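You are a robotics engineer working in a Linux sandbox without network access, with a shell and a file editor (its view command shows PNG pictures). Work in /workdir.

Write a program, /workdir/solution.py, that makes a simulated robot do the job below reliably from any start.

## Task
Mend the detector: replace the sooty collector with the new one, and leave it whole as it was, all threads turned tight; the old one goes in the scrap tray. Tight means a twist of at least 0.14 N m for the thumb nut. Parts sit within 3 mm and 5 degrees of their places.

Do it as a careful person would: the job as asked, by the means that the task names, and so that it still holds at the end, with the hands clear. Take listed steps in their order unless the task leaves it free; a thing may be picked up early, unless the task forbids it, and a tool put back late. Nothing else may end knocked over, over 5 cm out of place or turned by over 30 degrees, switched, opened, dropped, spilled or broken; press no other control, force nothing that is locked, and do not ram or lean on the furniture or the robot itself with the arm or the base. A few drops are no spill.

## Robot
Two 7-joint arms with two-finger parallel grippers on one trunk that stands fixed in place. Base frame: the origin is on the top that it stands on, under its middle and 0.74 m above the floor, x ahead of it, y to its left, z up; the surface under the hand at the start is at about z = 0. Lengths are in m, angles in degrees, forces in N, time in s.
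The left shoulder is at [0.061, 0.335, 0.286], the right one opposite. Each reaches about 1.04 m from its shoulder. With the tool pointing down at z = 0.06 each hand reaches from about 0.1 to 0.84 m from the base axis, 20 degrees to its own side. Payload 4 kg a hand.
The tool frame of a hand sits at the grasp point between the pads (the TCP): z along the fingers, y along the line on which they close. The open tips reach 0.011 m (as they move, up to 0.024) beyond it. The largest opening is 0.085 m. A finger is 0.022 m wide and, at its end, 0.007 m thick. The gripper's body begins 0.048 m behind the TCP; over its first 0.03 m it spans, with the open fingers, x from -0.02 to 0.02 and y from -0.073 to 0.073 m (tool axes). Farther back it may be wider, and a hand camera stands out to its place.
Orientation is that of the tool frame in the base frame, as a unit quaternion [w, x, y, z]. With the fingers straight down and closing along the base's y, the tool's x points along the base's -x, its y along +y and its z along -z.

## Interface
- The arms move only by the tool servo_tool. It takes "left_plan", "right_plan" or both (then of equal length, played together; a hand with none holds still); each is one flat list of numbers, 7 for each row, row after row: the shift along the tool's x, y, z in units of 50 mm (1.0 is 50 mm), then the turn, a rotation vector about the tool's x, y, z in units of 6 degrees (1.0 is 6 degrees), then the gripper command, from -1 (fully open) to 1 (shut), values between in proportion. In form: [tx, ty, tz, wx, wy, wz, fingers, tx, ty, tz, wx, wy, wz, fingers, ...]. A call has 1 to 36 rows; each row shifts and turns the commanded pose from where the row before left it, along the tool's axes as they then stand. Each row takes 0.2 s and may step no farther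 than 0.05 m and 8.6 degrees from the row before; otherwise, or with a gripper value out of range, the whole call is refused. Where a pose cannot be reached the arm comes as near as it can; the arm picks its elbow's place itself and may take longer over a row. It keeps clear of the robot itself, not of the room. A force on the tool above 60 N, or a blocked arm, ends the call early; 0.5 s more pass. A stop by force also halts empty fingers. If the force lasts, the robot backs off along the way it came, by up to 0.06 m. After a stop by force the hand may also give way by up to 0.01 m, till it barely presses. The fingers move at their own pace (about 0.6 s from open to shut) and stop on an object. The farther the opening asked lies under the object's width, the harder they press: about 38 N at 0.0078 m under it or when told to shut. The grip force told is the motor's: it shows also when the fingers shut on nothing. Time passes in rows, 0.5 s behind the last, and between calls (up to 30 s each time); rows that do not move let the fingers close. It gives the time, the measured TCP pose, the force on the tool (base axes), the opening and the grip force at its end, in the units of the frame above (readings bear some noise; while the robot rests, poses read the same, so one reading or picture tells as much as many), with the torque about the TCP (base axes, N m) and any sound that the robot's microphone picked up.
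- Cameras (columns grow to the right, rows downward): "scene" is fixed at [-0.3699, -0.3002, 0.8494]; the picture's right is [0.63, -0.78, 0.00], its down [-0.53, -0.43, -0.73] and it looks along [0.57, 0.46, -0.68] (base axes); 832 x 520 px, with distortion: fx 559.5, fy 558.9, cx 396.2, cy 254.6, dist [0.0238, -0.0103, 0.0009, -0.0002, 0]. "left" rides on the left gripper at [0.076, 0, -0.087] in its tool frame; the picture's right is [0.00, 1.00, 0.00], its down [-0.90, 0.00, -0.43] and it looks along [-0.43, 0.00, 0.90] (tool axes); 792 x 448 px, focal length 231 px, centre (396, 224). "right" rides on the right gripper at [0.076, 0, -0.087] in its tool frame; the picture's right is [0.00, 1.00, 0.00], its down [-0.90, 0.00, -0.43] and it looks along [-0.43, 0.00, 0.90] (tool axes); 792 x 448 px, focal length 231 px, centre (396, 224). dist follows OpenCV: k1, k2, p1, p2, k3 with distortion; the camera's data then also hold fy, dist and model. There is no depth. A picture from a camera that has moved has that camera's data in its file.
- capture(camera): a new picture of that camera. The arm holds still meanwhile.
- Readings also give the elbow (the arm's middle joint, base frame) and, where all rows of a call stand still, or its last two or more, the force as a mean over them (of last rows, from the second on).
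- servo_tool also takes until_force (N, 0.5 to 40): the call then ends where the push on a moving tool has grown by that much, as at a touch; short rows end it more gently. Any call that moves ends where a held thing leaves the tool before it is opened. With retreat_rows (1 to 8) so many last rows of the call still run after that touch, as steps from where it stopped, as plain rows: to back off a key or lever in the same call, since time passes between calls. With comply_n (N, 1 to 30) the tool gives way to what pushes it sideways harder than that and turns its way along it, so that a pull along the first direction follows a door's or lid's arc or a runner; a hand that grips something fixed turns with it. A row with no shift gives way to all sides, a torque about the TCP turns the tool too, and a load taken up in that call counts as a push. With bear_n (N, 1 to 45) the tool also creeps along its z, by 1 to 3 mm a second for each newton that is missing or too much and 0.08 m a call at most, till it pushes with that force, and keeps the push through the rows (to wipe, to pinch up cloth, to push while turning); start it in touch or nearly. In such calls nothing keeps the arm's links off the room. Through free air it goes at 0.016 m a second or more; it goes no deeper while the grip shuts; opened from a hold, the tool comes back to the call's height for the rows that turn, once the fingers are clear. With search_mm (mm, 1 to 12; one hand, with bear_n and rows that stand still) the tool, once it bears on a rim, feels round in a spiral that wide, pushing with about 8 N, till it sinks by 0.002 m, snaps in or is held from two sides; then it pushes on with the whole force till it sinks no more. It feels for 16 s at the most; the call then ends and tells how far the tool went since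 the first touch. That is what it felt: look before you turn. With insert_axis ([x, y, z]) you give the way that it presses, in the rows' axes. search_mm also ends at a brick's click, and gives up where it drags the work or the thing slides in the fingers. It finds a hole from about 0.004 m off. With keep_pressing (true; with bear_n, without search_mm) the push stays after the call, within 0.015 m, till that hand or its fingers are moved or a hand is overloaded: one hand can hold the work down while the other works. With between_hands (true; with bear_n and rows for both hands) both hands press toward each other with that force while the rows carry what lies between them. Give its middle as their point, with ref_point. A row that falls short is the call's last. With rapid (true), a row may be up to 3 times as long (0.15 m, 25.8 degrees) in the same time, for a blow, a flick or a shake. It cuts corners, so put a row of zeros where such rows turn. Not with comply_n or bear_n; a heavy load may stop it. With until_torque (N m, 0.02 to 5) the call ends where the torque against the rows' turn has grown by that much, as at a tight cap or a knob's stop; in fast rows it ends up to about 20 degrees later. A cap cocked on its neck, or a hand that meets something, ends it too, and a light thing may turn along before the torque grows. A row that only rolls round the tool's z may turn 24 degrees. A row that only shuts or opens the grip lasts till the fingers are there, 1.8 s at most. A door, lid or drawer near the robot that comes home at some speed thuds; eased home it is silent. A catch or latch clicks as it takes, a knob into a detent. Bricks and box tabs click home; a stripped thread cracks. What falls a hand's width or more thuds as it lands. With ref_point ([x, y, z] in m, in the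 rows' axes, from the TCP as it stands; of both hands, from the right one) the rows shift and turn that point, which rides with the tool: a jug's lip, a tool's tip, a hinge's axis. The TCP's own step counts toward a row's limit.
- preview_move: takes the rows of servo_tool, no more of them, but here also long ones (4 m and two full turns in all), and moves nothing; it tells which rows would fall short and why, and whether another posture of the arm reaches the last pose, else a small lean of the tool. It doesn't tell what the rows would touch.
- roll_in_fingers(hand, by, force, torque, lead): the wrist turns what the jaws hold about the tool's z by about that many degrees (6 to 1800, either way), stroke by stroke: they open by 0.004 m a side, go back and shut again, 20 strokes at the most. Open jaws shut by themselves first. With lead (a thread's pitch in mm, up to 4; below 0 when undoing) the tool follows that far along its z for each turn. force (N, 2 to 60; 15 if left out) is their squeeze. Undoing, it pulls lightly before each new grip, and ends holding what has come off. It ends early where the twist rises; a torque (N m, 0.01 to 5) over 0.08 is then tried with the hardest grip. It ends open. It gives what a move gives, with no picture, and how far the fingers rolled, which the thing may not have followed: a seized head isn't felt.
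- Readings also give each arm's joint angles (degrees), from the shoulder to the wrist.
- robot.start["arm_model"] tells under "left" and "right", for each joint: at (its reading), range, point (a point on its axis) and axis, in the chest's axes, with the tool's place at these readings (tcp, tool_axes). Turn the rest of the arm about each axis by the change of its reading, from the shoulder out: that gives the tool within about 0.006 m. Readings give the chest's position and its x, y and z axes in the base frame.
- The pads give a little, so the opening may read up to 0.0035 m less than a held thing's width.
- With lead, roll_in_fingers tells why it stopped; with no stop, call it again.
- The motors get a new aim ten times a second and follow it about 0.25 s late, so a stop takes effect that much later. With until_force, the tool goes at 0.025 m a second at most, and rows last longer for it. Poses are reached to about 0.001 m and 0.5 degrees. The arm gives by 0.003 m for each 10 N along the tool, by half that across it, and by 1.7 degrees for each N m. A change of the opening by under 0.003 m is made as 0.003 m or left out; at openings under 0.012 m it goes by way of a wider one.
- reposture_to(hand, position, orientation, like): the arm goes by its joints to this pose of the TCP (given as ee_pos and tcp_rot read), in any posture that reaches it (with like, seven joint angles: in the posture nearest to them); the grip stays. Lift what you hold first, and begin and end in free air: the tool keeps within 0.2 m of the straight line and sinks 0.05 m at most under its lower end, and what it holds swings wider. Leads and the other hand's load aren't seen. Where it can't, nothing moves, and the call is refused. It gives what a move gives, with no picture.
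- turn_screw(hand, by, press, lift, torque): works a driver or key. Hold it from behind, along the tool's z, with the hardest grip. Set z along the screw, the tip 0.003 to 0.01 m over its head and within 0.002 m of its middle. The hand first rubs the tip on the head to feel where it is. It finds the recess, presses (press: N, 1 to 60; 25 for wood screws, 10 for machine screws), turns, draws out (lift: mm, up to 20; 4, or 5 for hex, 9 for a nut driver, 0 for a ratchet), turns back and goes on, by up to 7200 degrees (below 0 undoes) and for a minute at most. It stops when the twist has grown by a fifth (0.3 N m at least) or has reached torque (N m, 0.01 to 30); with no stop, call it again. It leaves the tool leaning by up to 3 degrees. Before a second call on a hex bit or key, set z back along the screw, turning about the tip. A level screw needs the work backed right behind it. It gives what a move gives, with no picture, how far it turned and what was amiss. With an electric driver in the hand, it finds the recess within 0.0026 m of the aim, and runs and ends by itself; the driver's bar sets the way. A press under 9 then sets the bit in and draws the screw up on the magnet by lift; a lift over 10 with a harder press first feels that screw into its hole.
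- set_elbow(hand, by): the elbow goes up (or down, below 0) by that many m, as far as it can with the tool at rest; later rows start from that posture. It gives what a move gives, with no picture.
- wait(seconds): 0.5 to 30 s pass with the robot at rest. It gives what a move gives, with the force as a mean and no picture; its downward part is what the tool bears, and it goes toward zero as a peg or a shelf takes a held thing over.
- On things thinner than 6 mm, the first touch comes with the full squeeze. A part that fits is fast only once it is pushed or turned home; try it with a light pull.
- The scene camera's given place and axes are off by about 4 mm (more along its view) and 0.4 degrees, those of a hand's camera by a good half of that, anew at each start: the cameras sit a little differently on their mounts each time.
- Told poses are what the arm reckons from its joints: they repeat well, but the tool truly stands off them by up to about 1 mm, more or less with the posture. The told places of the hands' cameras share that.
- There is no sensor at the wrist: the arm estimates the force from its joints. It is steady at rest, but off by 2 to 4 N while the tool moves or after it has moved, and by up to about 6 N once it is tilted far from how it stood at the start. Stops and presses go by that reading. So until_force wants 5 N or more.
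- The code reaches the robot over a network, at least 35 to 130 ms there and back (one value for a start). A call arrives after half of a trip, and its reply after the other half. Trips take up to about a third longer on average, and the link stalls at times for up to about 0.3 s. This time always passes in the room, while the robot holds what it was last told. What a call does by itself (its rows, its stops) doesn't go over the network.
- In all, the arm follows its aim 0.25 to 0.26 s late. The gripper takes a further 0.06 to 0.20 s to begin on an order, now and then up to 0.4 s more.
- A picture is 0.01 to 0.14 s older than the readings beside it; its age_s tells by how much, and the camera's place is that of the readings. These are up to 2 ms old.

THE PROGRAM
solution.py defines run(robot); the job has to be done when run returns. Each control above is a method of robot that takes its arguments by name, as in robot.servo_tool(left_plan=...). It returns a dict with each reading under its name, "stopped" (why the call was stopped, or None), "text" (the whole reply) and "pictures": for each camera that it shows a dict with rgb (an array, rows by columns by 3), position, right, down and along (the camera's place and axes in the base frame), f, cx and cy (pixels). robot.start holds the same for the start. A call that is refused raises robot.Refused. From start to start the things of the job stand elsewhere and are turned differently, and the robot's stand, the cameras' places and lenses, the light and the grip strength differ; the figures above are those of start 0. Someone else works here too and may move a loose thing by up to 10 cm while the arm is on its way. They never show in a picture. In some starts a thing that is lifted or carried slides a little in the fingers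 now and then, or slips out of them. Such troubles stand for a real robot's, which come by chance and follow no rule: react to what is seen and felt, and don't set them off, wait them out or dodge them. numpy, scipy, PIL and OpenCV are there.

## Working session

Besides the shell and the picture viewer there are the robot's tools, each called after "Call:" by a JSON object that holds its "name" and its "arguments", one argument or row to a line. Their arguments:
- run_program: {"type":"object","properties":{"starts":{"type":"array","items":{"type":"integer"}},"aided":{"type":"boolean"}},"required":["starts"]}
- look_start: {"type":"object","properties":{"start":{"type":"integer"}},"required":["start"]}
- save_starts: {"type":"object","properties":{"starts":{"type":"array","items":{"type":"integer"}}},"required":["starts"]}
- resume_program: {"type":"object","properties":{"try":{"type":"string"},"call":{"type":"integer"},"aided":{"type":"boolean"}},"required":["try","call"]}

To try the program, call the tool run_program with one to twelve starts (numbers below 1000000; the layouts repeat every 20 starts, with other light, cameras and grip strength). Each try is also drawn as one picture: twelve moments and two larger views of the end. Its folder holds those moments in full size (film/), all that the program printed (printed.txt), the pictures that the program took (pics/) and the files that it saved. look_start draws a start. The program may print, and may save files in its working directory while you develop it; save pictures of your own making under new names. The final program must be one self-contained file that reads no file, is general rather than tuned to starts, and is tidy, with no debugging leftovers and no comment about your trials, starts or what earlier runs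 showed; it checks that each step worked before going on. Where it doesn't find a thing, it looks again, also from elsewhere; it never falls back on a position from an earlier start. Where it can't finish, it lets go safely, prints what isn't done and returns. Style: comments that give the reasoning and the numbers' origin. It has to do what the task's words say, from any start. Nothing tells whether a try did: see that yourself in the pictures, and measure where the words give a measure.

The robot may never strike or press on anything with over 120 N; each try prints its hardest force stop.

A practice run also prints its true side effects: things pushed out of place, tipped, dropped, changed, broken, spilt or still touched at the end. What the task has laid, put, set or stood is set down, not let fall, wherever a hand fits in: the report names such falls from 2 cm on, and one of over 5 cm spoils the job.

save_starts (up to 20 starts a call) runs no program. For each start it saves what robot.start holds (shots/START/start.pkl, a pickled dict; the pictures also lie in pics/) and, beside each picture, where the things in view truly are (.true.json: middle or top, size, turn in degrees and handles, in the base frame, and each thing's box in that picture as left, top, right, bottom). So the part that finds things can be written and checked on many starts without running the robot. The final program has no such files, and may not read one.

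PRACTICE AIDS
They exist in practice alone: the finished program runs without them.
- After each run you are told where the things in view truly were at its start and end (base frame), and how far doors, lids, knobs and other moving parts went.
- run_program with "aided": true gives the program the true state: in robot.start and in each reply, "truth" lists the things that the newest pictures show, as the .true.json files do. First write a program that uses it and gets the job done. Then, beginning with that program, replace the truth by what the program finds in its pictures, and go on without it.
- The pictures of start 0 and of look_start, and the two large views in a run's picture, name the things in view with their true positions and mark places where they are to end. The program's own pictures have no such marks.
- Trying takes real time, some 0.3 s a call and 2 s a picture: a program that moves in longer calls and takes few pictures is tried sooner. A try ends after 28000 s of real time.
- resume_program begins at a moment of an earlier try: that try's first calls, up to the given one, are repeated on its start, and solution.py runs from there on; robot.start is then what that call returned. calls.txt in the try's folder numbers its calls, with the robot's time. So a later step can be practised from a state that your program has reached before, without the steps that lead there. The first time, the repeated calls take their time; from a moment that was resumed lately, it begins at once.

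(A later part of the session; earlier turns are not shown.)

```bash
cd /workdir; cat src/f_grasp.py; sed -n 1,330p src/g_job.py
```

```text
# ------------------------------------------------------------------------------------------------
# Ways to hold a part. One that has fallen over is stood up by taking it with the hand leaning one
# way and setting it down with the hand leaning the other; one on its head takes two such turns.
# ------------------------------------------------------------------------------------------------

LEANS = np.arange(-48, 67, 6.0)     # beyond these the camera, or the wrist, would meet the table
PLAY = 0.009                        # between a part and each open finger; ample for one seen from near


class Option(NamedTuple):
    """A pose that the hand might go to."""
    cost: float
    pose: np.ndarray
    gap: float = 0.0       # the opening that has to fit in there, if not the present one
    tilt: float = 0.0      # for a grasp: the tilt at which the part is then to be set down
    rough: bool = False    # for a grasp: only good for moving the part to free table


def gap_for(kind, tilt=0.0):
    return (2 * kind.radius if tilt else kind.width) + 2 * PLAY


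@lru_cache(maxsize=None)
def hold(kind, tilt, lean, goal):
    """The deepest hold that keeps the tips off the table both now and with the part turned to the
    tilt `goal`: the TCP from the part's foot, in the hand's yaw, and the length that the pads cover."""

    def lowest_tcp(part_tilt, pitch):
        below, above = kind.span(part_tilt)
        tips = 0.0015 - below if part_tilt % 180 else above - kind.reach
        return tips + TIPS * np.cos(np.radians(pitch)) + PAD * abs(np.sin(np.radians(pitch)))

    axes, axis = turn(0, 180 + lean), turn(0, tilt)[:, 2]
    if goal == tilt:
        # With no turn to make, the pads are centred on the stretch that they may hold.
        middle = kind.reach / 2 if abs(tilt) == 180 else kind.height - kind.reach / 2
        direction, value = axes[:, 0], axes[:, 0] @ axis * middle
    else:
        # A part that is only laid on its side may drop the last 0.003, which makes the hold deeper.
        direction, value = turn(0, goal - tilt)[2], lowest_tcp(goal, lean + goal - tilt) - 0.003 * (goal != 0)
    tcp = np.linalg.solve([UP, (0, 1, 0), direction], [lowest_tcp(tilt, lean), 0, value])
    held = (np.outer(np.arange(*kind.sections[-1][1:], 0.0005), axis) - tcp) @ axes
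    return tcp, 0.0005 * np.sum((np.abs(held[:, 0]) < PAD) & (held[:, 2] < TIPS))


def grasps(kind, place, pitch):
    """The ways to take a part. Best is one that has it upright with the hand at `pitch`, and at
    the part's own yaw, as the hand then retraces the poses in which it took it off and set it down."""
    options = []
    if place[4] not in kind.tilts:
        return options
    for sense in (1, -1) if place[4] else (1,):
        tilt = sense * place[4]
        if place[4] % 180:
            turned = yaws(place[3] + 90 * (1 - sense), 360)
        else:
            turned = yaws(place[3], 180 if kind is PLATE else 15)
        for lean, goal in product(LEANS, [sense * lower for lower in kind.tilts if lower < place[4] - 35] + [tilt]):
            put = lean + goal - tilt
            if LEANS[0] <= put <= LEANS[-1]:
                tcp, covered = hold(kind, tilt, lean, goal)
                if tilt:
                    # Each further turn or move costs 10; a short hold is a weak one.
                    cost = 10 * (goal != 0) + 10 * (goal == tilt) + max(abs(lean), abs(put)) / 30
                    cost += 0.02 / max(covered, 0.001)
                else:
                    cost = abs(lean - pitch) / 10 + 3 * (lean != pitch)
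                options += [Option(cost + 0.7 * (abs(wrap(yaw - place[3])) > 1),
                                   np.r_[place[:3] + turn(yaw) @ tcp, yaw, lean], gap_for(kind, tilt), goal)
                            for yaw in turned if covered > 0.0045]
    return options


def rough_grasps(kind, place):
    """Ways to get hold of a part that is cornered or leans on something: from any side, and if need
    be by one end, with little play, or with only the tips of the pads or their edges."""
    surface, spot = part_points(kind) @ turn(*place[3:]).T + place[:3], kind.spot(place)
    top, lying = surface[:, 2].max(), place[4] % 180 != 0 or kind is PLATE
    middle = raised(spot, (spot[2] + top) / 2 if lying else top - 0.007)
    slides = (0, -0.025, 0.025, -0.05, 0.05) if kind is PLATE else (0, -0.012, 0.012) if top > 0.024 and lying else [0]
    options = []
    for yaw, slide in product(yaws(place[3]), slides):
        aim = middle + slide * heading(place[3])
        width = 2 * np.abs((surface[surface[:, 2] > aim[2] - 0.012] - aim) @ heading(yaw + 90)).max()
        # The jaws turn a part that they meet askew, which takes room; along or across it stays put.
        askew = abs(np.sin(np.radians(2 * (yaw - place[3])))) * lying
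        for lean, depth, aside, play in product(LEANS[::2], (0.010, 0.003), (0.0, -0.007, 0.007), (PLAY, 0.004)):
            cos, sin, _ = heading(lean)
            # How far the tips pass the aim, with their lower corner 0.0015 over what the part rests on.
            past = min(depth, (aim[2] - spot[2] - 0.0015 - PAD * abs(sin) + aside * sin) / cos)
            if past > 0.002 and width + 2 * play < WIDEST:
                cost = 3 * askew + 60 * abs(slide) + 4 * (aside != 0) + 2 * (play != PLAY)
                cost += 0.012 / past + abs(lean) / 30
                pose = np.r_[aim + turn(yaw, 180 + lean) @ (aside, 0, past - TIPS), yaw, lean]
                options.append(Option(cost, pose, round(width + 2 * play, 3), place[4], rough=True))
    return options


@dataclass
class Load:
    """A part in the hand."""
    part: Part
    foot: np.ndarray       # the middle of its foot in the hand's frame
    yaw: float             # its yaw less the hand's
    pitch: float           # the hand's pitch at which it stands upright
    tilt: float = 0.0      # at which it is to be set down
    exact: bool = False    # measured on the table and taken straight from above, so fit to be put in

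    def place(self, pose):
        return np.r_[pose[:3] + orientation(pose) @ self.foot, pose[3] + self.yaw, pose[4] - self.pitch]

    def pose(self, spot, yaw):
        """The hand's pose, at this yaw, in which the part rests on a spot."""
        pose = np.r_[self.part.kind.resting(np.array(spot), yaw, self.tilt)[:4], self.pitch + self.tilt]
        pose[:3] -= orientation(pose) @ self.foot
        return pose

    def released(self, pose):
        """Its place once it is let go in this pose."""
        kind, yaw = self.part.kind, pose[3] + (self.yaw if self.tilt == 0 else 180 * (self.tilt < 0))
        settled = min(kind.tilts, key=lambda tilt: abs(tilt - abs(self.tilt)))
        return kind.resting(kind.spot(self.place(pose)), yaw, settled)

    def points(self, slide=0.0):
        """Its surface in the hand's frame, and again slid down the fingers."""
        points = part_points(self.part.kind) @ turn(0, 180 + self.pitch) + self.foot
        return np.vstack([points, points + slide * UP])


# ------------------------------------------------------------------------------------------------
# The job.
# ------------------------------------------------------------------------------------------------

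SURVEY = np.array([0.18, 0.0, 0.33, 0.0, 0.0])   # sees the table between the arms, from over the leaflet
LOOKOUTS = [(0.2, 0.0)] + [(x, side * y) for x, y in ((0.2, 0.16), (0.08, 0.12), (0.34, 0.16), (0.28, 0.38))
                           for side in (1, -1)]
DETOURS = ((0.06, 0), (0, 0.05), (0, -0.05), (0.13, 0), (0.2, 0))     # to get round the post or an arm's foot
HOVER = 0.05             # above a grasp: the tips clear the part, and the camera sees it from near
WEAK, STRONG = 0.26, 0.42     # scores of a single picture: clutter often has the first, seldom the second
SEEN = 0.34              # the score from near that is good enough to go by
THREAD = 2200.0          # degrees from tight to off: a good six turns
TIGHT = 0.3              # N m; twice the 0.14 asked for, as the wrist's estimate errs by up to 0.15
EASE = 150.0             # degrees by which one nut alone tips the plate; it is backed off so far till the other is on
NUT_GAP = NUT.width + 0.009     # the opening with which the fingers go back for another stroke


class Job:
    def __init__(self, robot):
        self.robot = robot
        # The arm that starts over the middle of the table does the work.
        self.side, self.idle = sorted(("left", "right"), key=lambda side: abs(robot.start[side + "_ee_pos"][1]))
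        self.hand = Hand(robot, self.side)
        self.bench = self.load = self.came_from = None
        self.bumps = 0

    # -- Getting about -----------------------------------------------------------------------------

    def clearance(self, *without):
        return Clearance(self.bench, (*without, self.load and self.load.part))

    def route(self, goal, clearance, beyond):
        """Corners of a way to the goal: up, level (if need be with a bend) and down again, no
        higher than it takes to pass everything by 0.01. The arm must also reach the poses `beyond`."""
        hand, points = self.hand, hand_points(self.hand.opening)
        if self.load:
            # A load may slide down till its top is at the fingertips.
            points = np.vstack([points, self.load.points(slide=self.load.part.kind.reach)])
        middle = (hand.pose + goal) / 2
        detours = [[]] + [[middle + [x, y, 0, 0, 0]] for x, y in DETOURS]
        # Next to either end the way can't be roomier than that end is.
        ends = min(clearance.of(points, hand.pose), clearance.of(points, goal), 0.01)
        low, asked = max(hand.pose[2], goal[2]), 0
        heights = np.arange(low, max(low, SURVEY[2]) + 0.04, 0.02)
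        # High up only the robot itself is near, and of that it keeps clear by its own model as well.
        for z, margin in [(z, 0.01) for z in heights] + [(z, 0.002) for z in heights if z > 0.2]:
            for detour in detours:
                corners = [raised(pose, z) for pose in (hand.pose, *detour, goal)]
                level = [p for a, b in zip(corners, corners[1:]) for p in between(a, b, 0.012, 8.0)]
                # Nor may it lead the wrist close by the shoulder.
                nearest = min(hand.stretch(corners[0]), hand.stretch(corners[-1]), 0.29) - 0.005
                if all(clearance.of(points, p) >= (margin if 1 < i < len(level) - 2 else min(ends, margin))
                       and hand.stretch(p) > nearest for i, p in enumerate(level)):
                    if hand.can_follow([*corners, goal, *beyond]):
                        return [*corners, goal]
                    asked += 1
                    overhead = [raised(p, SURVEY[2]) for p in corners]
                    if asked == 4 or (asked == 1 and not hand.can_follow([*overhead, goal, *beyond])):
                        return None
        return None

    def approach(self, options, lift, without=(), sequel=lambda pose: []):
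        """Go to `lift` above the best of the options and return it; None if there is no way to any.
        `sequel` gives the poses that the arm has to reach after one, or None if that is a dead end."""
        hand, near, way = self.hand, self.clearance(*without), self.clearance()
        load = self.load.points() if self.load else np.empty((0, 3))
        ranked, ruled_out, tries = [], np.empty((0, 5)), 0
        for option in options:
            pose = option.pose
            if hand.may_reach(pose):
                points = np.vstack([hand_points(option.gap or hand.opening), load])
                low, high = (near.of(points, raised(pose, pose[2] + dz)) for dz in (0.002, lift))
                # The fingers feel their way down, so for a cornered part they may try without a margin.
                if high > 0 and (low > 0 or low == 0 and option.rough):
                    effort = hand.strain(pose) + abs(pose[3] - hand.pose[3]) / (200 if self.load else 400)
                    ranked.append((option.cost + Clearance.COSTS[min(low, high)] + effort, option))
        for _, option in sorted(ranked, key=itemgetter(0)):
            pose = option.pose
            # What is next to a pose that failed will hardly do better.
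            if tries < 60 and not (np.abs(ruled_out - pose) < (0.015, 0.015, 0.015, 14, 10)).all(axis=1).any():
                ruled_out = np.vstack([ruled_out, pose])
                later = sequel(pose)
                if later is not None:
                    tries += 1
                    # A pose from which the hand couldn't rise again, as under the other arm, is a trap.
                    beyond = [pose, raised(pose, max(pose[2], 0.18)), *later]
                    if self.travel(self.route(raised(pose, pose[2] + lift), way, beyond)):
                        return option
        return self.approach(options, lift, without, sequel) if tries and self.leave_corner() else None

    def travel(self, corners):
        """Follow a route, if there is one; True if the hand got to its end."""
        if not corners:
            return False
        self.came_from = self.hand.pose
        try:
            self.hand.move(*corners)
        except Failure:
            # The elbow isn't on the map. Other ways are tried, but not at any price.
            self.bumps += 1
            if self.bumps > 3:
                raise
            return False
        return self.hand.is_over(corners[-1])

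    def leave_corner(self):
        """Get out into the open: over the middle of the table or, if the hand can't rise where it is,
        back to where it came from. True if it moved; it does so only once between two goals."""
        hand, back, self.came_from = self.hand, self.came_from, None
        if back is None:
            return False
        goals = [raised(back, hand.pose[2])]
        if hand.can_follow([raised(hand.pose, SURVEY[2])]):
            goals = [np.array([*LOOKOUTS[0], 0.2, hand.pose[3] + turned, 0.0]) for turned in (0, -45, 45)]
        for goal in goals:
            corners = self.route(goal, self.clearance(), [])
            if corners:
                hand.move(*corners[:-1])
                return True
        return False

    def look_at(self, point, distance, count=1, part=None):
        """Pictures of a point from different sides, with the TCP at this distance or as near as there
        is room; if they are to show a part, from sides on which nothing is in the way."""
        poses, costs = [], []
        for farther, pitch, yaw in product((0, 0.03, 0.06, 0.1), (0, -15, 15, -30, 30), yaws(0, 30)):
            # The point is kept 0.025 to the camera's side of the fingers, so that they don't hide it.
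            poses.append(np.r_[point - turn(yaw, 180 + pitch) @ (0.025, 0, distance + farther), yaw, pitch])
            costs.append(20 * farther + abs(pitch) / 20)
        costs = np.add(costs, 6 * self.bench.concealed(part, poses) if part else 0)
        options, views = [Option(*entry) for entry in zip(costs, poses)], []
        while len(views) < count and self.approach(options, 0.0):
            options = [option for option in options if abs(wrap(option.pose[3] - self.hand.pose[3])) > 80]
            views.append(self.hand.look())
        return views

    # -- Finding things ----------------------------------------------------------------------------

    def fold_idle_arm(self):
        """Swing the idle arm to its side, with the upper arm leaning outward instead of over the table."""
        outward = 1 if self.idle == "left" else -1
        with suppress(self.robot.Refused):      # where it stands it only leaves the other less room
            self.robot.reposture_to(hand=self.idle, position=[0.25, 0.68 * outward, 0.42], orientation=[0, 0, 1, 0],
                                    like=[-105, 36, -90, 75, 37, 104, -155])

    def find_detector(self):
        """Look over the table for the blue plate; returns the picture."""
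        hand, patch = self.hand, Patch((0.15, 0), 0.45, 0.003)
        for shift in ((0, 0), (0.1, 0), (0, 0.1), (0, -0.1)):
            corners = [raised(hand.pose, max(hand.pose[2], SURVEY[2])), SURVEY + [*shift, 0, 0, 0]]
            if hand.can_follow(corners):
                hand.move(*corners)
                view = hand.look()
                # A whole plate scores about 0.6, as the nuts and the chimney cover the rest.
                blue = tinted(view, patch, PLATE.seat + PLATE.height, "brass", -1)
                score, centre, yaw = find_rectangle(blue, patch, PLATE_SIZE)
                if score > 0.45:
                    self.bench = Bench(centre, yaw)
                    return view
        raise Failure("could not find the detector")

    def find_tray(self, views):
        """Look for the red tray, first in the given pictures, then from other places."""
        patch = Patch((0.15, 0), 0.45, 0.003)
        for lookout in (None, *LOOKOUTS):
            for view in self.look_at(np.r_[lookout, 0], 0.28) if lookout else views:
                # Whole it scores over 0.9, half hidden by the fingers about 0.7.
                score, centre, yaw = find_rectangle(tinted(view, patch, TRAY_RIM, "red", 1), patch, TRAY_SIZE)
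                if score > 0.62:
                    self.bench.tray = (centre, yaw)
                    return
        raise Failure("could not find the scrap tray")

    def measure_detector(self):
        """Calibrate the camera on the detector and put its parts on the map; returns the pictures."""
        hand, bench, views = self.hand, self.bench, []
        for height in (0.16, 0.18):
            # Four yaws over 225 degrees, about the middle of the wrist's range.
            here = np.array([*bench.centre, height, hand.pose[3], 0.0])
            middle = here[3] - hand.wrist_turn(here)
            for turned in np.copysign(1, here[3] - middle) * np.array([140.0, 65.0, -10.0, -85.0]):
                if self.approach([Option(abs(d) / 20 + dz * 50, np.r_[here[:2], height + dz, middle + turned + d, 0])
                                  for d in (0, -20, 20, -40, 40) for dz in (0, 0.02, 0.04)], 0.0):
                    views.append(hand.look())
            if len(views) >= 3:
                (first, second, _), agree = calibrate(views, bench.centre, bench.yaw)
                if agree > 0.55:
                    bench.centre = (first + second) / 2
                    bench.yaw = float(np.degrees(np.arctan2(*(second - first)[::-1])))
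                    bench.find_pipes(views)
                    return views
        raise Failure("could not make out the nuts and the chimney")

    def survey(self):
        self.fold_idle_arm()
        top = self.find_detector()
        bench = self.bench
        kinds = {"first thumb nut": NUT, "second thumb nut": NUT, "clamp plate": PLATE, "chimney": CHIMNEY,
                 "insulator ring": RING, "sooty collector": SOOTY}
        bench.parts = [Part(kind, name, np.zeros(5)) for name, kind in kinds.items()]
        *self.nuts, self.plate, self.chimney, self.ring, self.old = bench.parts

        def draw_map():
            for part, point in zip(bench.parts, bench.studs + [bench.centre] * 4):
                self.seat(part, point)
            self.find_tray([top])
            bench.map_table(top)

        draw_map()
        views = self.measure_detector()
        draw_map()          # again, now with the camera's true mount
        self.new = Part(COLLECTOR, "new collector", np.array([*LOOKOUTS[0], 0.0, 0.0, 0.0]), seated=False)
        self.search(self.new, [top, *views])
        bench.parts.append(self.new)
        bench.map_table(top)

    def seat(self, part, point):
        part.place, part.seated = np.array([*point[:2], part.kind.seat, self.bench.yaw, 0.0]), True

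    def sight(self, part, views, spots):
        """Update a part's place from near pictures; False if it is on none of these spots."""
        if not views or not len(spots):
            return False
        kind, yaw = part.kind, part.place[3]
        (score, place), = locate(views, kind, spots)
        if score < SEEN:
            return False
        if place[4] % 180 == 0:
            place[3] = yaw + wrap(place[3] - yaw, 180) * (kind is PLATE)
        if place[4] == 0:
            fitted, agree = fit(views[-1:], kind, place)
            place = fitted if agree > 0.3 else place
        part.place = place
        return True

    def leads(self, part, views):
        """The (score, place) at which each of these pictures, taken alone, seems to show the part."""
        found = []
        for view in views:
            spots = self.bench.worth_matching(part, view)
            for score, place in locate([view], part.kind, spots, count=4) if len(spots) else []:
                # Clutter matches a lying part more easily than an upright one, and is densest on the detector.
                found.append((score - 0.03 * (place[4] != 0) - 0.06 * (part.kind.spot(place)[2] > TRAY_RIM), place))
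        return found

    def confirm(self, part, lead):
        """Look at a lead from two sides. Returns whether the part is there, and the pictures."""
        bench, kind = self.bench, part.kind
        part.place = lead
        views = self.look_at(part.spot, part.top - part.spot[2] + 0.06, 2, part)
        if not self.sight(part, views, bench.footings(part, part.spot, 0.025, 0.001)):
            return False, views
        for seat in bench.seats(part):
            if apart(seat, part.place) < 0.004 and abs(part.place[2] - kind.seat) < (0.008 if kind is NUT else 0.004):
                self.seat(part, seat)
        return True, views

    def search(self, part, views=()):
        """Find a part that isn't where it was. Strong leads are followed at once, weak ones after
        the whole table has been looked over."""
        bench, lookouts = self.bench, [part.place[:2], *LOOKOUTS]
        part.seated = False
        # What is lost over its seat has most likely dropped back onto it.
        leads = [(0.5, np.array([*seat, bench.height_under(part, seat), 0, 0])) for seat in bench.seats(part)
                 if not views and apart(seat, part.place) < 0.015]

        def worth(lead):
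            """A place loses credit each time that it is tried, till the part has been gripped."""
            return lead[0] - 0.12 * sum(apart(lead[1], place) < 0.015 for place in part.tried)

        for _ in range(len(lookouts) + 12):
            leads = sorted((lead for lead in leads + self.leads(part, views) if worth(lead) > WEAK), key=worth)
            if lookouts and not (leads and worth(leads[-1]) > STRONG):
                views = self.look_at(np.r_[lookouts.pop(0), 0], 0.22)
            elif leads:
                best = leads[-1][1]
                part.tried.append(best)
                leads = [lead for lead in leads if apart(lead[1], best) >= 0.015]
                found, views = self.confirm(part, best)
                if found:
                    return
            else:
                break
        raise Failure(f"could not find the {part.name}")

    # -- Taking and setting down -------------------------------------------------------------------

    def hover(self, part, options, blocked):
        """Go above the best of these grasps, or else above a rough one. Sides from which the camera
        couldn't see the part count against a grasp, as do the poses at which the fingers were `blocked`."""
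        bench = self.bench
        # The parts of the stack sit so close together that the map can't tell them apart.
        on_stack = part.seated or any(apart(part.place, seat) < 0.01 for seat in bench.seats(part))
        without = [part] + [p for p in bench.parts if p.seated and on_stack]

        def attempt(grasps):
            concealed = bench.concealed(part, [raised(o.pose, o.pose[2] + HOVER) for o in grasps])
            repeats = [sum(abs(wrap(o.pose[3] - pose[3], 180)) < 25 for pose in blocked) for o in grasps]
            extras = 3 * concealed * (not part.seated) + 8 * np.array(repeats)
            return self.approach([o._replace(cost=o.cost + extra) for o, extra in zip(grasps, extras)], HOVER, without)

        self.hand.set_opening(gap_for(part.kind, part.place[4]))
        option = attempt(options) if part.seated or len(blocked) < 2 else None
        if not option and not part.seated:
            option = attempt(rough_grasps(part.kind, part.place))
        if not option:
            raise Failure(f"found no clear way to the {part.name}")
        self.hand.set_opening(option.gap)
        return option

    def reach_for(self, part, choose):
        """Bring the open fingers down around a part in one of the ways that `choose` gives for its
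        place. Returns that option and whether the part was measured well."""
        hand, bench, kind, settled, blocked = self.hand, self.bench, part.kind, False, []
        for _ in range(9):
            planned = part.place
            option = self.hover(part, choose(planned), blocked)
            above, pose = hand.look(), option.pose
            moved = [p for p in bench.parts if p is not part and bench.misses(p, above)]
            if moved:
                self.search(moved[0])
                continue
            if not (part.seated or settled):
                seen = self.sight(part, [above], Patch(part.spot, 0.025, 0.001).spots(part.spot[2]))
                turned = wrap(part.place[3] - planned[3])
                if not seen or part.place[4] != planned[4] or abs(turned) > 45:
                    # One picture may miss it or mistake how it lies; two from different sides settle it.
                    settled = self.confirm(part, part.place)[0]
                    if not settled:
```

```bash
cd /workdir; sed -n 331,700p src/g_job.py
```

```text
                        raise Lost
                    continue
                if apart(part.place, planned) > 0.006 or abs(turned) > 12:
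                    continue
                pose = np.r_[part.place[:3] + turn(turned) @ (pose - planned)[:3], pose[3] + turned, pose[4]]
            hand.move(raised(pose, pose[2] + HOVER - 0.012))
            # The tips may graze the table 0.002 early; anything higher is in the way.
            hand.feel(pose[2], force=10, step=0.005, over=pose)
            if hand.pose[2] > pose[2] + 0.003 or not hand.is_over(pose):
                blocked, settled = blocked + [pose], False
            elif part.seated or part.place[4] or option.rough:
                return option._replace(pose=pose), False
            else:
                # A second look, as it may have been moved meanwhile; the two give its height too.
                beside = hand.look()
                if not vanished(beside, kind, part.place):
                    place, agree = fit([above, beside], kind, part.place)
                    exact = agree > 0.35 and apart(place, part.place) < 0.003 and abs(place[2]) < 0.006
                    part.place = place if exact else part.place
                    return option._replace(pose=pose), exact
            hand.move(raised(pose, pose[2] + HOVER))
        raise Failure(f"could not get the fingers around the {part.name}")

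    def grip(self, part, option, measured):
        hand, kind, place = self.hand, part.kind, part.place
        hand.set_opening(None)
        widths = [2 * radius for radius, _, _ in kind.sections] if place[4] else [kind.width]
        least, most = (0.008, option.gap) if option.rough else (min(widths) - 0.0025, max(widths) + 0.0025)
        if not least < hand.opening < most:
            self.back_off(kind)
            raise Lost
        hand.read(self.robot.wait(seconds=0.5))
        if option.rough and place[4]:
            # The jaws turn it the shorter way into line with them, about its middle.
            place = kind.resting(part.spot, place[3] + wrap(option.pose[3] - place[3], 180), place[4])
        if part.seated:
            part.seat_yaw = place[3] = option.pose[3]
        foot = orientation(hand.pose).T @ (place[:3] - hand.pose[:3])
        foot[1] = 0.0       # the jaws centre it
        if place[4]:
            # Its tilt counts as below 0 if its top points the other way than the hand's yaw.
            sense = 1 if abs(wrap(place[3] - hand.pose[3])) < 90 else -1
            sense = np.sign(option.tilt) if place[4] == 180 else sense
            self.load = Load(part, foot, 0.0, hand.pose[4] - sense * place[4], sense * abs(option.tilt))
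        else:
            self.load = Load(part, foot, place[3] - option.pose[3], hand.pose[4], 0.0, measured and not option.pose[4])
        hand.holding = True

    def back_off(self, kind):
        self.hand.set_opening(max(self.hand.opening, kind.width) + 2 * PLAY)
        self.load = None
        self.hand.move(raised(self.hand.pose, self.hand.pose[2] + HOVER))

    def take(self, part, pitch):
        """Grip a part and draw it straight up till it is clear, even should it slide in the fingers."""
        hand, kind = self.hand, part.kind
        if kind is NUT and part.seated:
            self.unscrew(part)
        else:
            self.grip(part, *self.reach_for(part, lambda place: grasps(kind, place, pitch)))
        foot = self.load.place(hand.pose)[2]
        rise = max(self.bench.height_under(part, part.spot) - foot, 0) + kind.reach + 0.005
        if hand.feel(hand.pose[2] + rise, force=20, step=0.005):
            self.back_off(kind)
            raise Lost
        part.seated, part.tried = False, []

    def set_down(self, pose):
        """Lower the load from above a pose till it stands, and let go."""
        hand, load = self.hand, self.load
        level = load.part.kind.spot(load.place(pose))[2]
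        hand.feel(pose[2] - 0.015, step=0.004, over=pose)
        released = load.released(hand.pose)
        load.part.place = raised(released, level + load.part.kind.span(released[4])[0])
        self.back_off(load.part.kind)

    def park(self, pitch=0.0):
        """Set the load on a free piece of table from which it can be taken on."""
        hand, load, bench, kind = self.hand, self.load, self.bench, self.load.part.kind
        room, spots, options = bench.room(load.part), bench.patch.xy[::8, ::8].reshape(-1, 2), []
        length = PLATE_SIZE[0] - PLATE_SIZE[1] if kind is PLATE else kind.height * (load.tilt % 180 != 0)
        if abs(load.tilt) == load.part.place[4]:
            load.part.awkward.append(load.part.spot)
        for spot in load.part.awkward:
            spots = spots[np.linalg.norm(spots - spot[:2], axis=1) > 0.05]
        gap, clearance = max(gap_for(kind, load.tilt), hand.opening + 2 * PLAY), self.clearance()
        for yaw in yaws(0, 30):
            spine = np.outer((-0.5, 0, 0.5), length * heading(yaw)[:2])
            spare = bench.patch.lookup(room, spots[:, None] + spine).min(axis=1) - kind.radius - 0.005
            # Near the detector, but each mm of room around the part is worth 3 mm of way.
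            costs = np.linalg.norm(spots - bench.centre, axis=1) - 3 * np.minimum(spare, 0.025)
            options += [Option(10 * cost, load.pose((*spot, 0.0), yaw), gap)
                        for cost, spot in zip(costs[spare > 0], spots[spare > 0]) if cost < 0.45]

        def next_grasp(pose):
            """The way to an easy grasp there that turns the part further or lets it be delivered."""
            place = load.released(pose)
            for o in sorted(grasps(kind, place, pitch), key=lambda o: o.cost + abs(o.pose[3] - pose[3]) / 400):
                useful = abs(o.tilt) < place[4] if place[4] else o.pose[4] == pitch
                if useful and hand.may_reach(o.pose) and hand.strain(o.pose) < 1:
                    if clearance.of(hand_points(o.gap), raised(o.pose, o.pose[2] + 0.002)) >= 0.01:
                        return [raised(o.pose, 0.18), o.pose]
            return None

        lift, as_wanted = kind.reach + 0.008, load.tilt == 0 and abs(load.pitch - pitch) < 1.5
        option = not as_wanted and self.approach(options, lift, sequel=next_grasp) or self.approach(options, lift)
        if not option:
            raise Failure(f"found no place to set down the {load.part.name}")
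        self.set_down(option.pose)

    def carry(self, part, deliver=None, pitch=0.0):
        """Take a part and hand it to `deliver`, or else stand it on the table. If it gets lost it is
        searched for; if it can't be delivered the way it is held, it is set down and taken afresh."""
        for _ in range(12):
            try:
                self.take(part, pitch)
                upright = self.load.tilt == 0
                if deliver and deliver():
                    return
                self.park(pitch)
                if upright and not deliver:
                    return
            except Lost:
                if self.load:
                    part.place, self.load = self.load.place(self.hand.pose), None
                self.search(part)
        raise Failure(f"could not keep hold of the {part.name}")

    # -- The scrap tray ----------------------------------------------------------------------------

    def tray_options(self, load, gap):
        centre, yaw = self.bench.tray
        spots = [(x, y) for x in (-0.025, 0, 0.025) for y in (-0.012, 0, 0.012)]
        return [Option(20 * np.hypot(*spot), load.pose((*(centre + turn(yaw)[:2, :2] @ spot), TRAY_FLOOR), turned), gap)
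                for spot in spots for turned in yaws(0, 30)]

    def pitch_for_tray(self):
        """The least lean of the fingers on the old collector at which the arm can reach the tray."""
        clearance, points = self.clearance(), hand_points(gap_for(SOOTY))
        for pitch in sorted(LEANS, key=abs):
            foot = -hold(SOOTY, 0.0, pitch, 0.0)[0] @ turn(0, 180 + pitch)
            poses = [option.pose for option in self.tray_options(Load(self.old, foot, 0.0, pitch), 0.0)]
            good = [self.hand.may_reach(p) and clearance.of(points, raised(p, p[2] + 0.01)) >= 0.007 for p in poses]
            if sum(good) >= 6:
                return pitch
        raise Failure("the scrap tray is out of reach")

    def set_in_tray(self):
        for _ in range(4):
            before = self.bench.tray[0]
            option = self.approach(self.tray_options(self.load, self.hand.opening + 2 * PLAY), 0.07)
            if not option:
                return False
            self.find_tray([self.hand.look()])
            if apart(self.bench.tray[0], before) < 0.01:
                self.set_down(option.pose)
                return True
        return False

    def scrapped(self):
        """Look whether the old collector is in the tray."""
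        views = self.look_at(self.old.spot, 0.16, part=self.old)
        self.find_tray(views)
        if not self.sight(self.old, views, Patch(self.old.spot, 0.02, 0.001).spots(TRAY_FLOOR)):
            self.search(self.old)
        return self.bench.patch.lookup(self.bench.in_tray(), self.old.spot)

    def scrap(self):
        """See to it that the old collector is in the tray."""
        for _ in range(4):
            if not self.old.seated and self.scrapped():
                return
            self.carry(self.old, self.set_in_tray, self.pitch_for_tray())
        raise Failure("the sooty collector does not stay in the tray")

    # -- Fitting -----------------------------------------------------------------------------------

    def load_stray(self, lowest):
        """How far the load shows from where it is taken to be in the fingers."""
        view = self.hand.look()
        return stray(view, self.load.part.kind, self.load.place(self.hand.pose), lowest)

    def load_is_down(self):
        """Whether the load has come down with the hand, rather than been pushed up in the fingers."""
        if self.load.part is self.ring:
            # Its top then lies in the hand's shadow, but the collector's bright tip shows above it.
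            return stray(self.hand.look(), COLLECTOR, self.new.place, 0) < 0.003
        return self.load_stray(0) < 0.002

    def fit_on(self, spot, turned):
        """Lower the load onto a spot of the detector, with the hand at one of these (cost, yaw).
        False if it won't go down or has slid in the fingers; the hand is then above it again."""
        hand, load, bench, kind = self.hand, self.load, self.bench, self.load.part.kind
        if not load.exact:
            return False
        entry = bench.height_under(load.part, spot)
        lift = kind.reach + 0.004
        options = [Option(cost, load.pose(raised(spot, entry + 0.004), yaw), gap_for(kind)) for cost, yaw in turned]
        option = self.approach(options, lift, [p for p in bench.parts if p.seated])
        if not option:
            raise Failure(f"found no clear way to the detector with the {load.part.name}")
        pose = load.pose(spot, option.pose[3])
        for _ in range(3):
            if self.load_stray(kind.reach) > 0.0015:
                break
            # The joints stick by up to 1 mm, so the aim is corrected twice on the way down.
            for height in (0.004, 0.0):
                hand.move(raised(pose, option.pose[2] + height))
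            # A chamfer that guides the part feels like a touch at first, but gives way to twice that.
            for force in (TOUCH + 1, 2 * TOUCH + 2):
                if hand.pose[2] - pose[2] > 0.0015:
                    hand.feel(pose[2] - 0.005, force, step=0.0025, over=pose)
            if hand.pose[2] - pose[2] > 0.0015:
                hand.play([hand.row()] * 2, bear_n=8, search_mm=4)
            if abs(hand.pose[2] - pose[2]) < 0.0025 and apart(hand.pose, pose) < 0.003 and self.load_is_down():
                return True
            hand.feel(option.pose[2] + lift, force=25, step=0.005)
            hand.move(raised(pose, option.pose[2] + lift))
        return False

    def stack(self, part):
        """Put a part on the detector's axis, if it can be done turned the way it was."""

        def deliver():
            first = part.seat_yaw - self.load.yaw
            turned = [(3 * (abs(wrap(yaw - first)) > 1), yaw) for yaw in yaws(first, 180 if part.kind is PLATE else 15)]
            if not self.fit_on(np.r_[self.bench.centre, part.kind.seat], turned):
                return False
            self.back_off(part.kind)
            self.seat(part, self.bench.centre)
            return True

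        self.carry(part, deliver)

    # -- The thumb nuts ----------------------------------------------------------------------------

    def nut_height(self, turned):
        """The TCP's height for the deepest hold on a nut that is so many degrees off tight."""
        return np.interp(turned, (0, THREAD), (NUT.seat, NUT_LOOSE)) + NUT.height - NUT.reach + TIPS

    def sweep(self, stud):
        """The widest turn, up to 188 degrees, that the hand can make on a stud: its pose on a tight
        nut at the end from which it tightens, and the angle."""
        hand, points = self.hand, hand_points(gap_for(NUT))
        clearance = self.clearance(*[p for p in self.bench.parts if p.seated])
        pose = np.array([*stud[:2], self.nut_height(0), hand.pose[3], 0.0])
        step = STROKE / 2
        poses = [np.r_[pose[:3], pose[3] - hand.wrist_turn(pose) - step * i, 0] for i in range(-13, 14)]
        free = [hand.may_reach(p) and clearance.of(points, p) >= 0.004 for p in poses]
        for count in (16, 12, 8, 6, 4, 2):
            for first in sorted(range(len(poses) - count), key=lambda i: abs(i + count / 2 - 13)):
                start, end = poses[first], poses[first + count]
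                way = [raised(hand.pose, 0.25), raised(start, 0.25), start, end, raised(end, 0.25)]
                if all(free[first:first + count + 1]) and hand.can_follow(way):
                    return start, step * count
        raise Failure("there is no room to turn a thumb nut")

    def unscrew(self, nut):
        """Turn a nut off its stud. A light pull before each new grip tells when it is free, so a
        loose nut is never let go; ends holding it."""
        hand = self.hand
        pose, angle = self.sweep(nut.place)
        pose[3] -= angle
        self.reach_for(nut, lambda _: [Option(0.0, pose, gap_for(NUT))])
        for turned in np.arange(angle, 2 * THREAD, angle):
            hand.twist(-angle)
            if hand.stopped:
                raise Failure(f"the {nut.name} would not turn: {hand.stopped}")
            # A nut that still holds may only make the arm give, by 0.003 for 10 N, without a stop.
            if not hand.feel(pose[2] + 0.006, force=8) and hand.pose[2] > pose[2] + 0.0035:
                self.load = Load(nut, max(pose[2] - NUT_LOOSE, TIPS) * UP, 0.0, 0.0)
                return
            pose[2] = self.nut_height(turned + angle)
            hand.wind_back(pose, NUT_GAP)
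        raise Failure(f"the {nut.name} does not come off")

    def turn_nut(self, pose, angle, degrees):
        """Turn the nut between the fingers by so much, in strokes within a sweep, whatever it takes."""
        count = int(np.ceil(abs(degrees) / angle))
        for _ in range(count):
            self.hand.wind_back(pose - [0, 0, 0, angle * (degrees < 0), 0], NUT_GAP)
            self.hand.twist(degrees / count)

    def tighten(self, nut, pose, angle, ease=0.0):
        """Run the nut between the fingers down till it is tight, and then `ease` degrees back.
        Returns whether it is seen down on the plate."""
        hand, turned, firm = self.hand, 0.0, 0
        # Side loads feign a rise of the twist in one stroke of eight, so it has to come early in three running.
        while firm < 3 and turned < 1.5 * THREAD:
            if turned:
                hand.wind_back(pose, NUT_GAP)
            stroke = hand.twist(angle, until_torque=TIGHT)
            turned += max(stroke, 5)
            firm = firm + 1 if hand.stopped and stroke < 70 else 0
        # One more turn leaves no doubt: the pads slip on the knurl well before the thread would suffer.
        self.turn_nut(pose, angle, 360)
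        self.turn_nut(pose, angle, -ease)
        hand.wind_back(pose, NUT_GAP)
        down = stray(hand.look(), NUT, nut.place, 0.002) < 0.0022      # off its thread it would stray by 0.004
        self.back_off(NUT)
        return down

    def screw_on(self, nut, stud, ease=0.0):
        def deliver():
            pose, angle = self.sweep(stud)
            if not self.fit_on(np.r_[stud, NUT_LOOSE], [(0, pose[3])]):
                return False
            self.load = None
            self.seat(nut, stud)
            if not self.tighten(nut, pose, angle, ease):
                raise Lost      # it has missed its thread or jammed on it, so it has to come off again
            return True

        self.carry(nut, deliver)

    def retighten(self, nut):
        pose, angle = self.sweep(nut.place)
        self.reach_for(nut, lambda _: [Option(0.0, pose, gap_for(NUT))])
        if not self.tighten(nut, pose, angle):
            raise Failure(f"the {nut.name} does not come down on the plate")

    # -- From start to end -------------------------------------------------------------------------

    def steps(self):
        return [
            ("finding the parts", self.survey),
            ("taking off the first nut", lambda: self.carry(self.nuts[0])),
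            ("taking off the second nut", lambda: self.carry(self.nuts[1])),
            ("taking off the clamp plate", lambda: self.carry(self.plate)),
            ("taking off the chimney", lambda: self.carry(self.chimney)),
            ("taking off the insulator ring", lambda: self.carry(self.ring)),
            ("scrapping the sooty collector", self.scrap),
            ("fitting the new collector", lambda: self.stack(self.new)),
            ("fitting the insulator ring", lambda: self.stack(self.ring)),
            ("fitting the chimney", lambda: self.stack(self.chimney)),
            ("fitting the clamp plate", lambda: self.stack(self.plate)),
            ("screwing on the first nut", lambda: self.screw_on(self.nuts[0], self.bench.studs[0], EASE)),
            ("screwing on the second nut", lambda: self.screw_on(self.nuts[1], self.bench.studs[1])),
            ("tightening the first nut", lambda: self.retighten(self.nuts[0])),
            ("checking the scrap tray", self.scrap),
        ]

    def withdraw(self):
        """Set down whatever is still in the fingers, on free table or else right below, and rise clear."""
        hand = self.hand
        for put_down in (self.park, lambda: self.set_down(raised(hand.pose, 0.02))):
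            if self.load:
                with suppress(Failure, Lost, self.robot.Refused):
                    put_down()
                self.load = self.load if hand.holding else None
        with suppress(Failure, self.robot.Refused):
            hand.set_opening(hand.opening + 2 * PLAY)
            hand.feel(max(hand.pose[2], 0.25), force=20, step=0.02)


def run(robot):
    job = Job(robot)
    steps = job.steps()
    for number, (name, step) in enumerate(steps):
        try:
            step()
        except Exception as reason:      # whatever went wrong, the hand must still let go safely
            print(f"Stopped while {name}: {str(reason) or 'a part went missing'}.")
            print("Not done:", "; ".join(later for later, _ in steps[number:]) + ".")
            break
    else:
        print("The collector is replaced, both nuts are tight and the old collector is in the tray.")
    job.withdraw()
```

```bash
cd /workdir; cat dev/mock.py | head -150; cat dev/shim.py; cat dev/drop.py; cat /tmp/plan.py; cat dev/lg.sh
```

```text
# planning-only mock: real survey pictures, ideal sensing afterwards
import sys,pickle,glob,time,traceback; sys.path.insert(0,'/workdir/dev')
from util import *
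import importlib.util
src=''.join(open(f).read() for f in sorted(glob.glob('/workdir/src/[a-g]_*.py')))
open('/tmp/sol_mock.py','w').write(src)
spec=importlib.util.spec_from_file_location('sol_mock','/tmp/sol_mock.py'); S=importlib.util.module_from_spec(spec); sys.modules['sol_mock']=S; spec.loader.exec_module(S)
from scipy.spatial.transform import Rotation as Rot
class Arm:
    def __init__(s,m,chest):
        s.at=np.radians(m['at']); s.P=np.array(m['point'])+chest; s.A=np.array(m['axis']); s.A/=np.linalg.norm(s.A,axis=1)[:,None]
        s.t=np.array(m['tcp'])+chest; s.R=Rot.from_matrix(np.array(m['tool_axes']).T).as_matrix(); s.lim=np.radians(m['range']); s.q=s.at.copy()
    def fk(s,q):
        R=np.eye(3); t=np.zeros(3); P=[];A=[]
        for i in range(7):
            P.append(R@s.P[i]+t); A.append(R@s.A[i])
            r=Rot.from_rotvec(s.A[i]*(q[i]-s.at[i])).as_matrix(); t=R@(s.P[i]-r@s.P[i])+t; R=R@r
        return R@s.t+t,R@s.R,np.array(P),np.array(A)
    def ik(s,q,p,R):
        q=q.copy(); q[2]*=0.7; free=[0,1,3,4,5,6]
        for it in range(25):
            t,r,P,A=s.fk(q); e=np.r_[p-t,0.3*Rot.from_matrix(R@r.T).as_rotvec()]
            if np.linalg.norm(e)<3e-4: break
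            J=np.vstack([np.cross(A,t-P).T,0.3*A.T])[:,free]
            dq=J.T@np.linalg.solve(J@J.T+1e-5*np.eye(6),e); dq*=min(1,0.3/max(abs(dq).max(),1e-9))
            q[free]+=dq; q=np.clip(q,s.lim[:,0],s.lim[:,1])
        return q,np.linalg.norm(e)<2e-3
class Robot:
    class Refused(Exception): pass
    def __init__(s,n,P):
        s.start=pickle.load(open(f'/workdir/shots/{n}/start.pkl','rb')); s.P=P; s.k=0; s.st={k:v for k,v in s.start.items()}
        s.arm={d:Arm(s.start['arm_model'][d],np.array(s.start['chest position'])) for d in('left','right')}
        s.pose={d:(np.array(s.start[d+'_ee_pos']),Rot.from_quat(np.roll(s.start[d+'_tcp_rot'],-1)).as_matrix()) for d in('left','right')}
        s.width=0.02; s.previews=0; s.bad=0; s.rows=0
    def _run(s,kw,commit):
        d='left' if 'left_plan' in kw else 'right'; rows=np.array(kw[d+'_plan']).reshape(-1,7); p,R=s.pose[d]; q=s.arm[d].q; ok=True
        if len(rows)>36: raise s.Refused('rows')
        for r in rows:
            if commit:
                assert np.linalg.norm(r[:3])<=1.0001,r
                assert np.linalg.norm(r[3:6])<=8.6/6 or (np.abs(r[[0,1,2,3,4]]).max()<1e-9 and abs(r[5])<=4.0001),r
            p=p+R@r[:3]*0.05; R=R@Rot.from_rotvec(r[3:6]*6,degrees=True).as_matrix()
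            if np.abs(r[:6]).max()>0: q,good=s.arm[d].ik(q,p,R); ok&=good
            if not ok and not commit: s.why=(p.round(3).tolist(),np.degrees(q).round().tolist()); break
        if commit:
            s.rows+=len(rows)+2.5
            if not ok: print('   !! fell short',p.round(3),np.degrees(q).round())
            s.pose[d]=(p,R); s.arm[d].q=q
            s.st.update({d+'_ee_pos':list(p),d+'_tcp_rot':list(np.roll(Rot.from_matrix(R).as_quat(),1)),d+'_joint angles':list(np.degrees(q)),d+'_opening':s.width if rows[-1,6]==1 else (1-rows[-1,6])*0.0425})
        return ok
    def servo_tool(s,**kw): s._run(kw,True); return dict(s.st,stopped=None,text='')
    def reposture_to(s,**kw): return dict(s.st,stopped=None,text='')
    def wait(s,seconds): return dict(s.st,stopped=None,text='')
    def preview_move(s,**kw):
        ok=s._run(kw,False); s.previews+=1; s.bad+=not ok; (print('      pv',s.why) if V and not ok else None); return {'text':'ok' if ok else 'would fall short'}
    def capture(s,camera):
        p=s.P[s.k] if s.k<len(s.P) else s.P[0]; s.k+=1; return {'pictures':{camera:p}}
def survey_pics(n):
    for run in sorted(glob.glob(f'/workdir/runs/*_start{n}'),reverse=True):
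        k=int(os.path.basename(run)[:3])
        if k>=18 and k not in (25,26,27):
            P=pics(os.path.basename(run))
            if len(P)>=5: return P[:5]
        if k==16: P=pics(os.path.basename(run)); return [P[0]]+P[-4:]
def make(n,verbose=True):
    P=survey_pics(n)
    if P is None: return None,None
    r=Robot(n,P); job=S.Job(r)
    def sight(part,views,spots,*a):
        if part.name=='new collector' and not part.seated and not job.load and not hasattr(job,'done'):
            if S.apart(part.place,NEW[n])>0.015: print('   wrong lead',part.place.round(3)); return False
            part.place=np.array([*NEW[n],0,0,0.]); job.done=1
        return True
    job.sight=sight
    return r,job
def play(n,verbose=True,alter=None):
    r,job=make(n)
    if job is None: return
    saved=S.fit,S.vanished; t0=time.time()
    ap=job.approach
    def approach(*a,**k):
        p=ap(*a,**k)
        if verbose: print('     ->',None if p is None else (round(p.cost,1),p.pose.round(3).tolist(),p.tilt))
        return p
    job.approach=approach
    try:
        for i,(name,step) in enumerate(job.steps()):
            if verbose: print('  ',name)
            if alter: alter(i,job)
            step()
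            if i==0:
                S.fit=lambda views,kind,place,**k:(np.array(place),1.0); S.vanished=lambda *a:False
                job.find_tray=lambda view=None:None
                patch_after_survey(r,job)
        print(n,'OK',f'sim {r.rows*0.2:.0f}s previews {r.previews} bad {r.bad} cpu {time.time()-t0:.0f}',job.parked)
    except S.Failure as e: print(n,'FAIL',name,e)
    finally: S.fit,S.vanished=saved
    return job
def patch_after_survey(r,job):
    g=job.grip; job.parked=[]
    def grip(part,*a): r.width=part.kind.width; return g(part,*a)
    job.grip=grip
    sd=job.set_down
    def set_down(pose):
        part=job.load.part; sd(pose); job.parked.append((part.name[:7],*part.place[:2].round(2).tolist())+((int(part.place[4]),) if part.place[4] else ()))
    job.set_down=set_down
    sw=job.sweep
    def sweep(p):
        o=sw(p); print('     sweep',o[0].round(3),o[1]) if V else None; r.width=0.0216; return o
    job.sweep=sweep
    feel=job.hand.feel
    def f(z,force=6,step=0.003,over=None):
        if job.load and z<job.hand.pose[2] and over is not None: feel(over[2],force,step,over); return True
        return feel(z,force,step,over)
    job.hand.feel=f
    def tighten(nut,pose,span,ease=0): job.hand.twist(span); job.hand.wind_back(pose,0.03); job.back_off(S.NUT); return True
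    job.tighten=tighten
    job.load_stray=lambda low:0.0
V=False
def picture(job,out):
    b=job.bench; h=np.maximum(b.known_heights(),b.unknown)
    im=np.dstack([np.clip(h*2000,0,255),b.bare*120,np.clip(b.unknown*900,0,255)]).astype(np.uint8)
    return cv2.flip(cv2.transpose(im),-1)[60:420]
if __name__=='__main__':
    V='-v' in sys.argv; ims=[]
    for n in [int(a) for a in sys.argv[1:] if a!='-v'] or range(20):
        job=play(n,V)
        if job: im=picture(job,None).copy(); cv2.putText(im,str(n),(5,20),0,0.7,(255,255,255),2); ims.append(im)
    grid(ims,min(4,len(ims)))


# ---- development shim ----
import time as _time, traceback as _tb, pickle as _pk
_LOG=open('log.txt','w'); _STATE={}
def _fmt(x):
    if isinstance(x,Option): return f'O({x.cost:.1f} {_fmt(x.pose)} t{x.tilt:.0f} g{x.gap*1000:.0f}{" ROUGH" if x.rough else ""})'
    if isinstance(x,Part): return x.name
    if isinstance(x,Kind): return f'K{x.width}'
    if isinstance(x,np.ndarray):
        if x.size>8: return f'arr{x.shape}'
        return '['+' '.join(f'{v:.4f}' if i<3 and abs(v)<1 else f'{v:.1f}' for i,v in enumerate(x.ravel()))+']'
    if isinstance(x,float): return f'{x:.3f}'
    if isinstance(x,View): return 'V'
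    if isinstance(x,(list,tuple)):
        return f'list{len(x)}' if len(x)>5 else '('+' '.join(_fmt(v) for v in x)+')'
    if callable(x): return 'f'
    return str(x)[:90]
def _log(*a): _LOG.write(f"{_STATE.get('n',0)} t={_STATE.get('t',0):.0f} "+'  '*_STATE.get('d',0)+' '.join(_fmt(x) for x in a)+'\n'); _LOG.flush()
def _truth(name=None):
    out=[]
    for t in _STATE.get('truth',[]):
        if t['name'] in('leaflet',) or 'centre' not in t: continue
        if name is None or t['name'].split()[-1] in name and (not name.endswith('collector') or t['name']==name): out.append(f"{t['name'][:5]}{t['centre']}y{t.get('yaw')}t{t.get('tilt')}")
    return ' '.join(out)
def _wrap(owner,name,before=False,after=None,args=True):
    f=globals()[name] if owner is None else getattr(owner,name)
    def g(*a,**k):
        shown=(a if owner is None else a[1:]) if args else ()
        if before: _log('>',name,*shown)
        _STATE['d']=_STATE.get('d',0)+before; c=_time.process_time()
        try: o=f(*a,**k)
        except (Lost,Failure) as e:
            _STATE['d']-=before; _log('!',name,type(e).__name__,str(e)); raise
        _STATE['d']-=before; c=_time.process_time()-c
        if not before or o is not None or after: _log('<' if before else '=',name,*(() if before else shown),'->',o,*(after(*a) if after else ()),f'cpu{c:.0f}' if c>3 and not before else '')
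        return o
    if owner is None: globals()[name]=g
    else: setattr(owner,name,g)
_T=lambda name:'\n          T '+_truth(name) if _STATE.get('truth') else ''
class _S(str): pass
_fmt0=_fmt
def _fmt(x): return x if isinstance(x,_S) else _fmt0(x)
for _n in('confirm','search','carry','take','park','unscrew','tighten','fit_on','scrapped','withdraw','sweep'): _wrap(Job,_n,True)
_wrap(Job,'approach',args=False)
_wrap(Job,'leads',args=False)
_wrap(Job,'pitch_for_tray')
_wrap(Job,'find_tray',args=False,after=lambda s,*a:(s.bench.tray,))
_wrap(Job,'sight',args=False,after=lambda s,p,*a:(p,p.place,_S(_T(p.name))))
_wrap(Job,'reach_for',args=False,after=lambda s,p,*a:(p,p.place))
_wrap(Job,'grip',args=False,after=lambda s,p,*a:(s.hand.opening*1000,s.load.foot,s.load.pitch,s.load.tilt,s.load.exact))
_wrap(Job,'set_down',after=lambda s,*a:(s.hand.pose,))
_wrap(Job,'load_stray',after=lambda s,*a:(s.load.place(s.hand.pose),_S(_T(s.load.part.name))))
_stray=stray
def stray(*a):
    o=_stray(*a); _log('stray mm',float(o*1000),a[1],a[3]); return o
for _n in('locate','fit','calibrate'): _wrap(None,_n,args=False)
_wrap(Hand,'feel',after=lambda s,*a:(s.pose[2]*1000,))
_wrap(Hand,'twist',after=lambda s,*a:(s.stopped or '',s.opening*1000,_STATE.get('moment')))
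_steps=Job.steps
def _steps2(self):
    def mk(name,step):
        def g():
            _STATE['d']=0; _log('STEP',name); _LOG.write('          T '+_truth()+'\n')
            try: step()
            except (Failure,Lost): raise
            except Exception: _LOG.write(_tb.format_exc()); print(_tb.format_exc()[-700:]); raise
        return g
    return [(n,mk(n,s)) for n,s in _steps(self)]
Job.steps=_steps2
_LOOKS=[]
_look=Hand.look
def _look2(self,*a,**k):
    v=_look(self,*a,**k); _LOOKS.append(dict(told=v.told,mount=v.mount,colour=v.table_colour,truth=_STATE.get('truth'),pose=self.pose.copy(),opening=self.opening,n=_STATE['n'])); return v
Hand.look=_look2
class _Robot:
    def __init__(s,r): s._r=r; s.start=r.start; s.Refused=r.Refused
    def __getattr__(s,k):
        f=getattr(s._r,k)
        def g(**kw):
            _STATE['n']=_STATE.get('n',0)+1
            try: o=f(**kw)
            except s.Refused as e: _log('   refused',k,str(e)); raise
            if 'time_s' in o: _STATE['t']=o['time_s']
            if o.get('truth'): _STATE['truth']=o['truth']
            for d in('left','right'):
                if d+'_plan' in kw and d+'_moment' in o: _STATE['moment']=o[d+'_moment']
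            extra=[l[:200] for l in o['text'].split('\n') if l and not l.startswith(('left_','right_','chest','time','hardest','stops so')) and 'joints allow' not in l]
            if k=='preview_move':
                if 'fall short' in o['text']: _log('   preview',o['text'][:90].replace('\n',' '),o['text'][90:180].replace('\n',' '))
            elif k!='capture' and extra and not (len(extra)==1 and ('the force on the tool changed' in extra[0])): _LOG.write(f"{_STATE['n']}    reply {extra}\n")
            return o
        return g
_run=run
def run(robot):
    try: _run(_Robot(robot))
    except Exception: _LOG.write(_tb.format_exc()); print(_tb.format_exc()[-700:])
    _LOG.write('END T '+_truth()+'\n'); _LOG.close(); _pk.dump(_LOOKS,open('looks.pkl','wb'))


# ---- drop test ----
_RNG=np.random.default_rng(int(_time.time()*1000)%100000)
def _drop_test(job,part,count):
    left=[count]
    def deliver():
        if job.load.tilt or (not job.load.exact and left[0]<count): return False
        _log('RECOVERED',part,_S(_T(part.name)))
        if not left[0]:
            job.park(); return True
        left[0]-=1; hand=job.hand
        for _ in range(20):
            a=heading(_RNG.uniform(0,360)); p=np.r_[job.bench.centre,0]+a*_RNG.uniform(0.04,0.10)
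            if p[0]<0.06 and job.side=='right' or p[0]>0.08 and job.side=='left': continue
            if job.approach([Option(0,job.load.pose(raised(p,0.115),y)) for y in yaws(0,30)],0.0) and job.clearance().of(hand_points(0.05),hand.pose+np.r_[a*0.04,0,0])>=0.004: break
        hand.holding=False; hand.fingers=1-2*(hand.opening+0.006)/0.085
        hand.play(hand.rows_through([hand.pose+np.r_[a*0.02*k,0,0] for k in (1,2)]))
        hand.set_opening(None); _log('DROPPED',part,hand.pose)
        raise Lost
    try: job.carry(part,deliver)
    except Failure as e:
        _log('DROPFAIL',str(e),_S(_T(part.name))); print('DROPFAIL',part.name,e); job.withdraw()
        if part in job.bench.parts and 'find' in str(e): job.bench.parts.remove(part)
def _drop_steps(self):
    L=[('survey',self.survey)]
    for name,count in _PLAN:
        get=lambda name=name:self.nuts[int(name[-1])] if name.startswith('nut') else getattr(self,name)
        if count:
            L+=[(f'drop {name}',lambda get=get:_drop_test(self,get(),1) if get() in self.bench.parts else None)]*count
        else: L.append((f'off {name}',lambda get=get:self.carry(get())))
    return L
_steps=_drop_steps
_PLAN=[('nut0',4),('nut1',0),('plate',3),('chimney',3),('ring',3),('old',2),('new',2)]
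#!/bin/bash
# lg.sh run from-pattern [n]
sed -n "/$2/,\$p" /workdir/runs/$1/log.txt | grep -v "= locate -> list\|> take\|twist -\|feel 0.1.. -> True 1[12]\|> sweep\|preview\|reply.*torque grew" | sed 's/stopped in row \([0-9]*\).*pose is n/STOP/' | cut -c1-${W:-165} | head -${3:-60}
```

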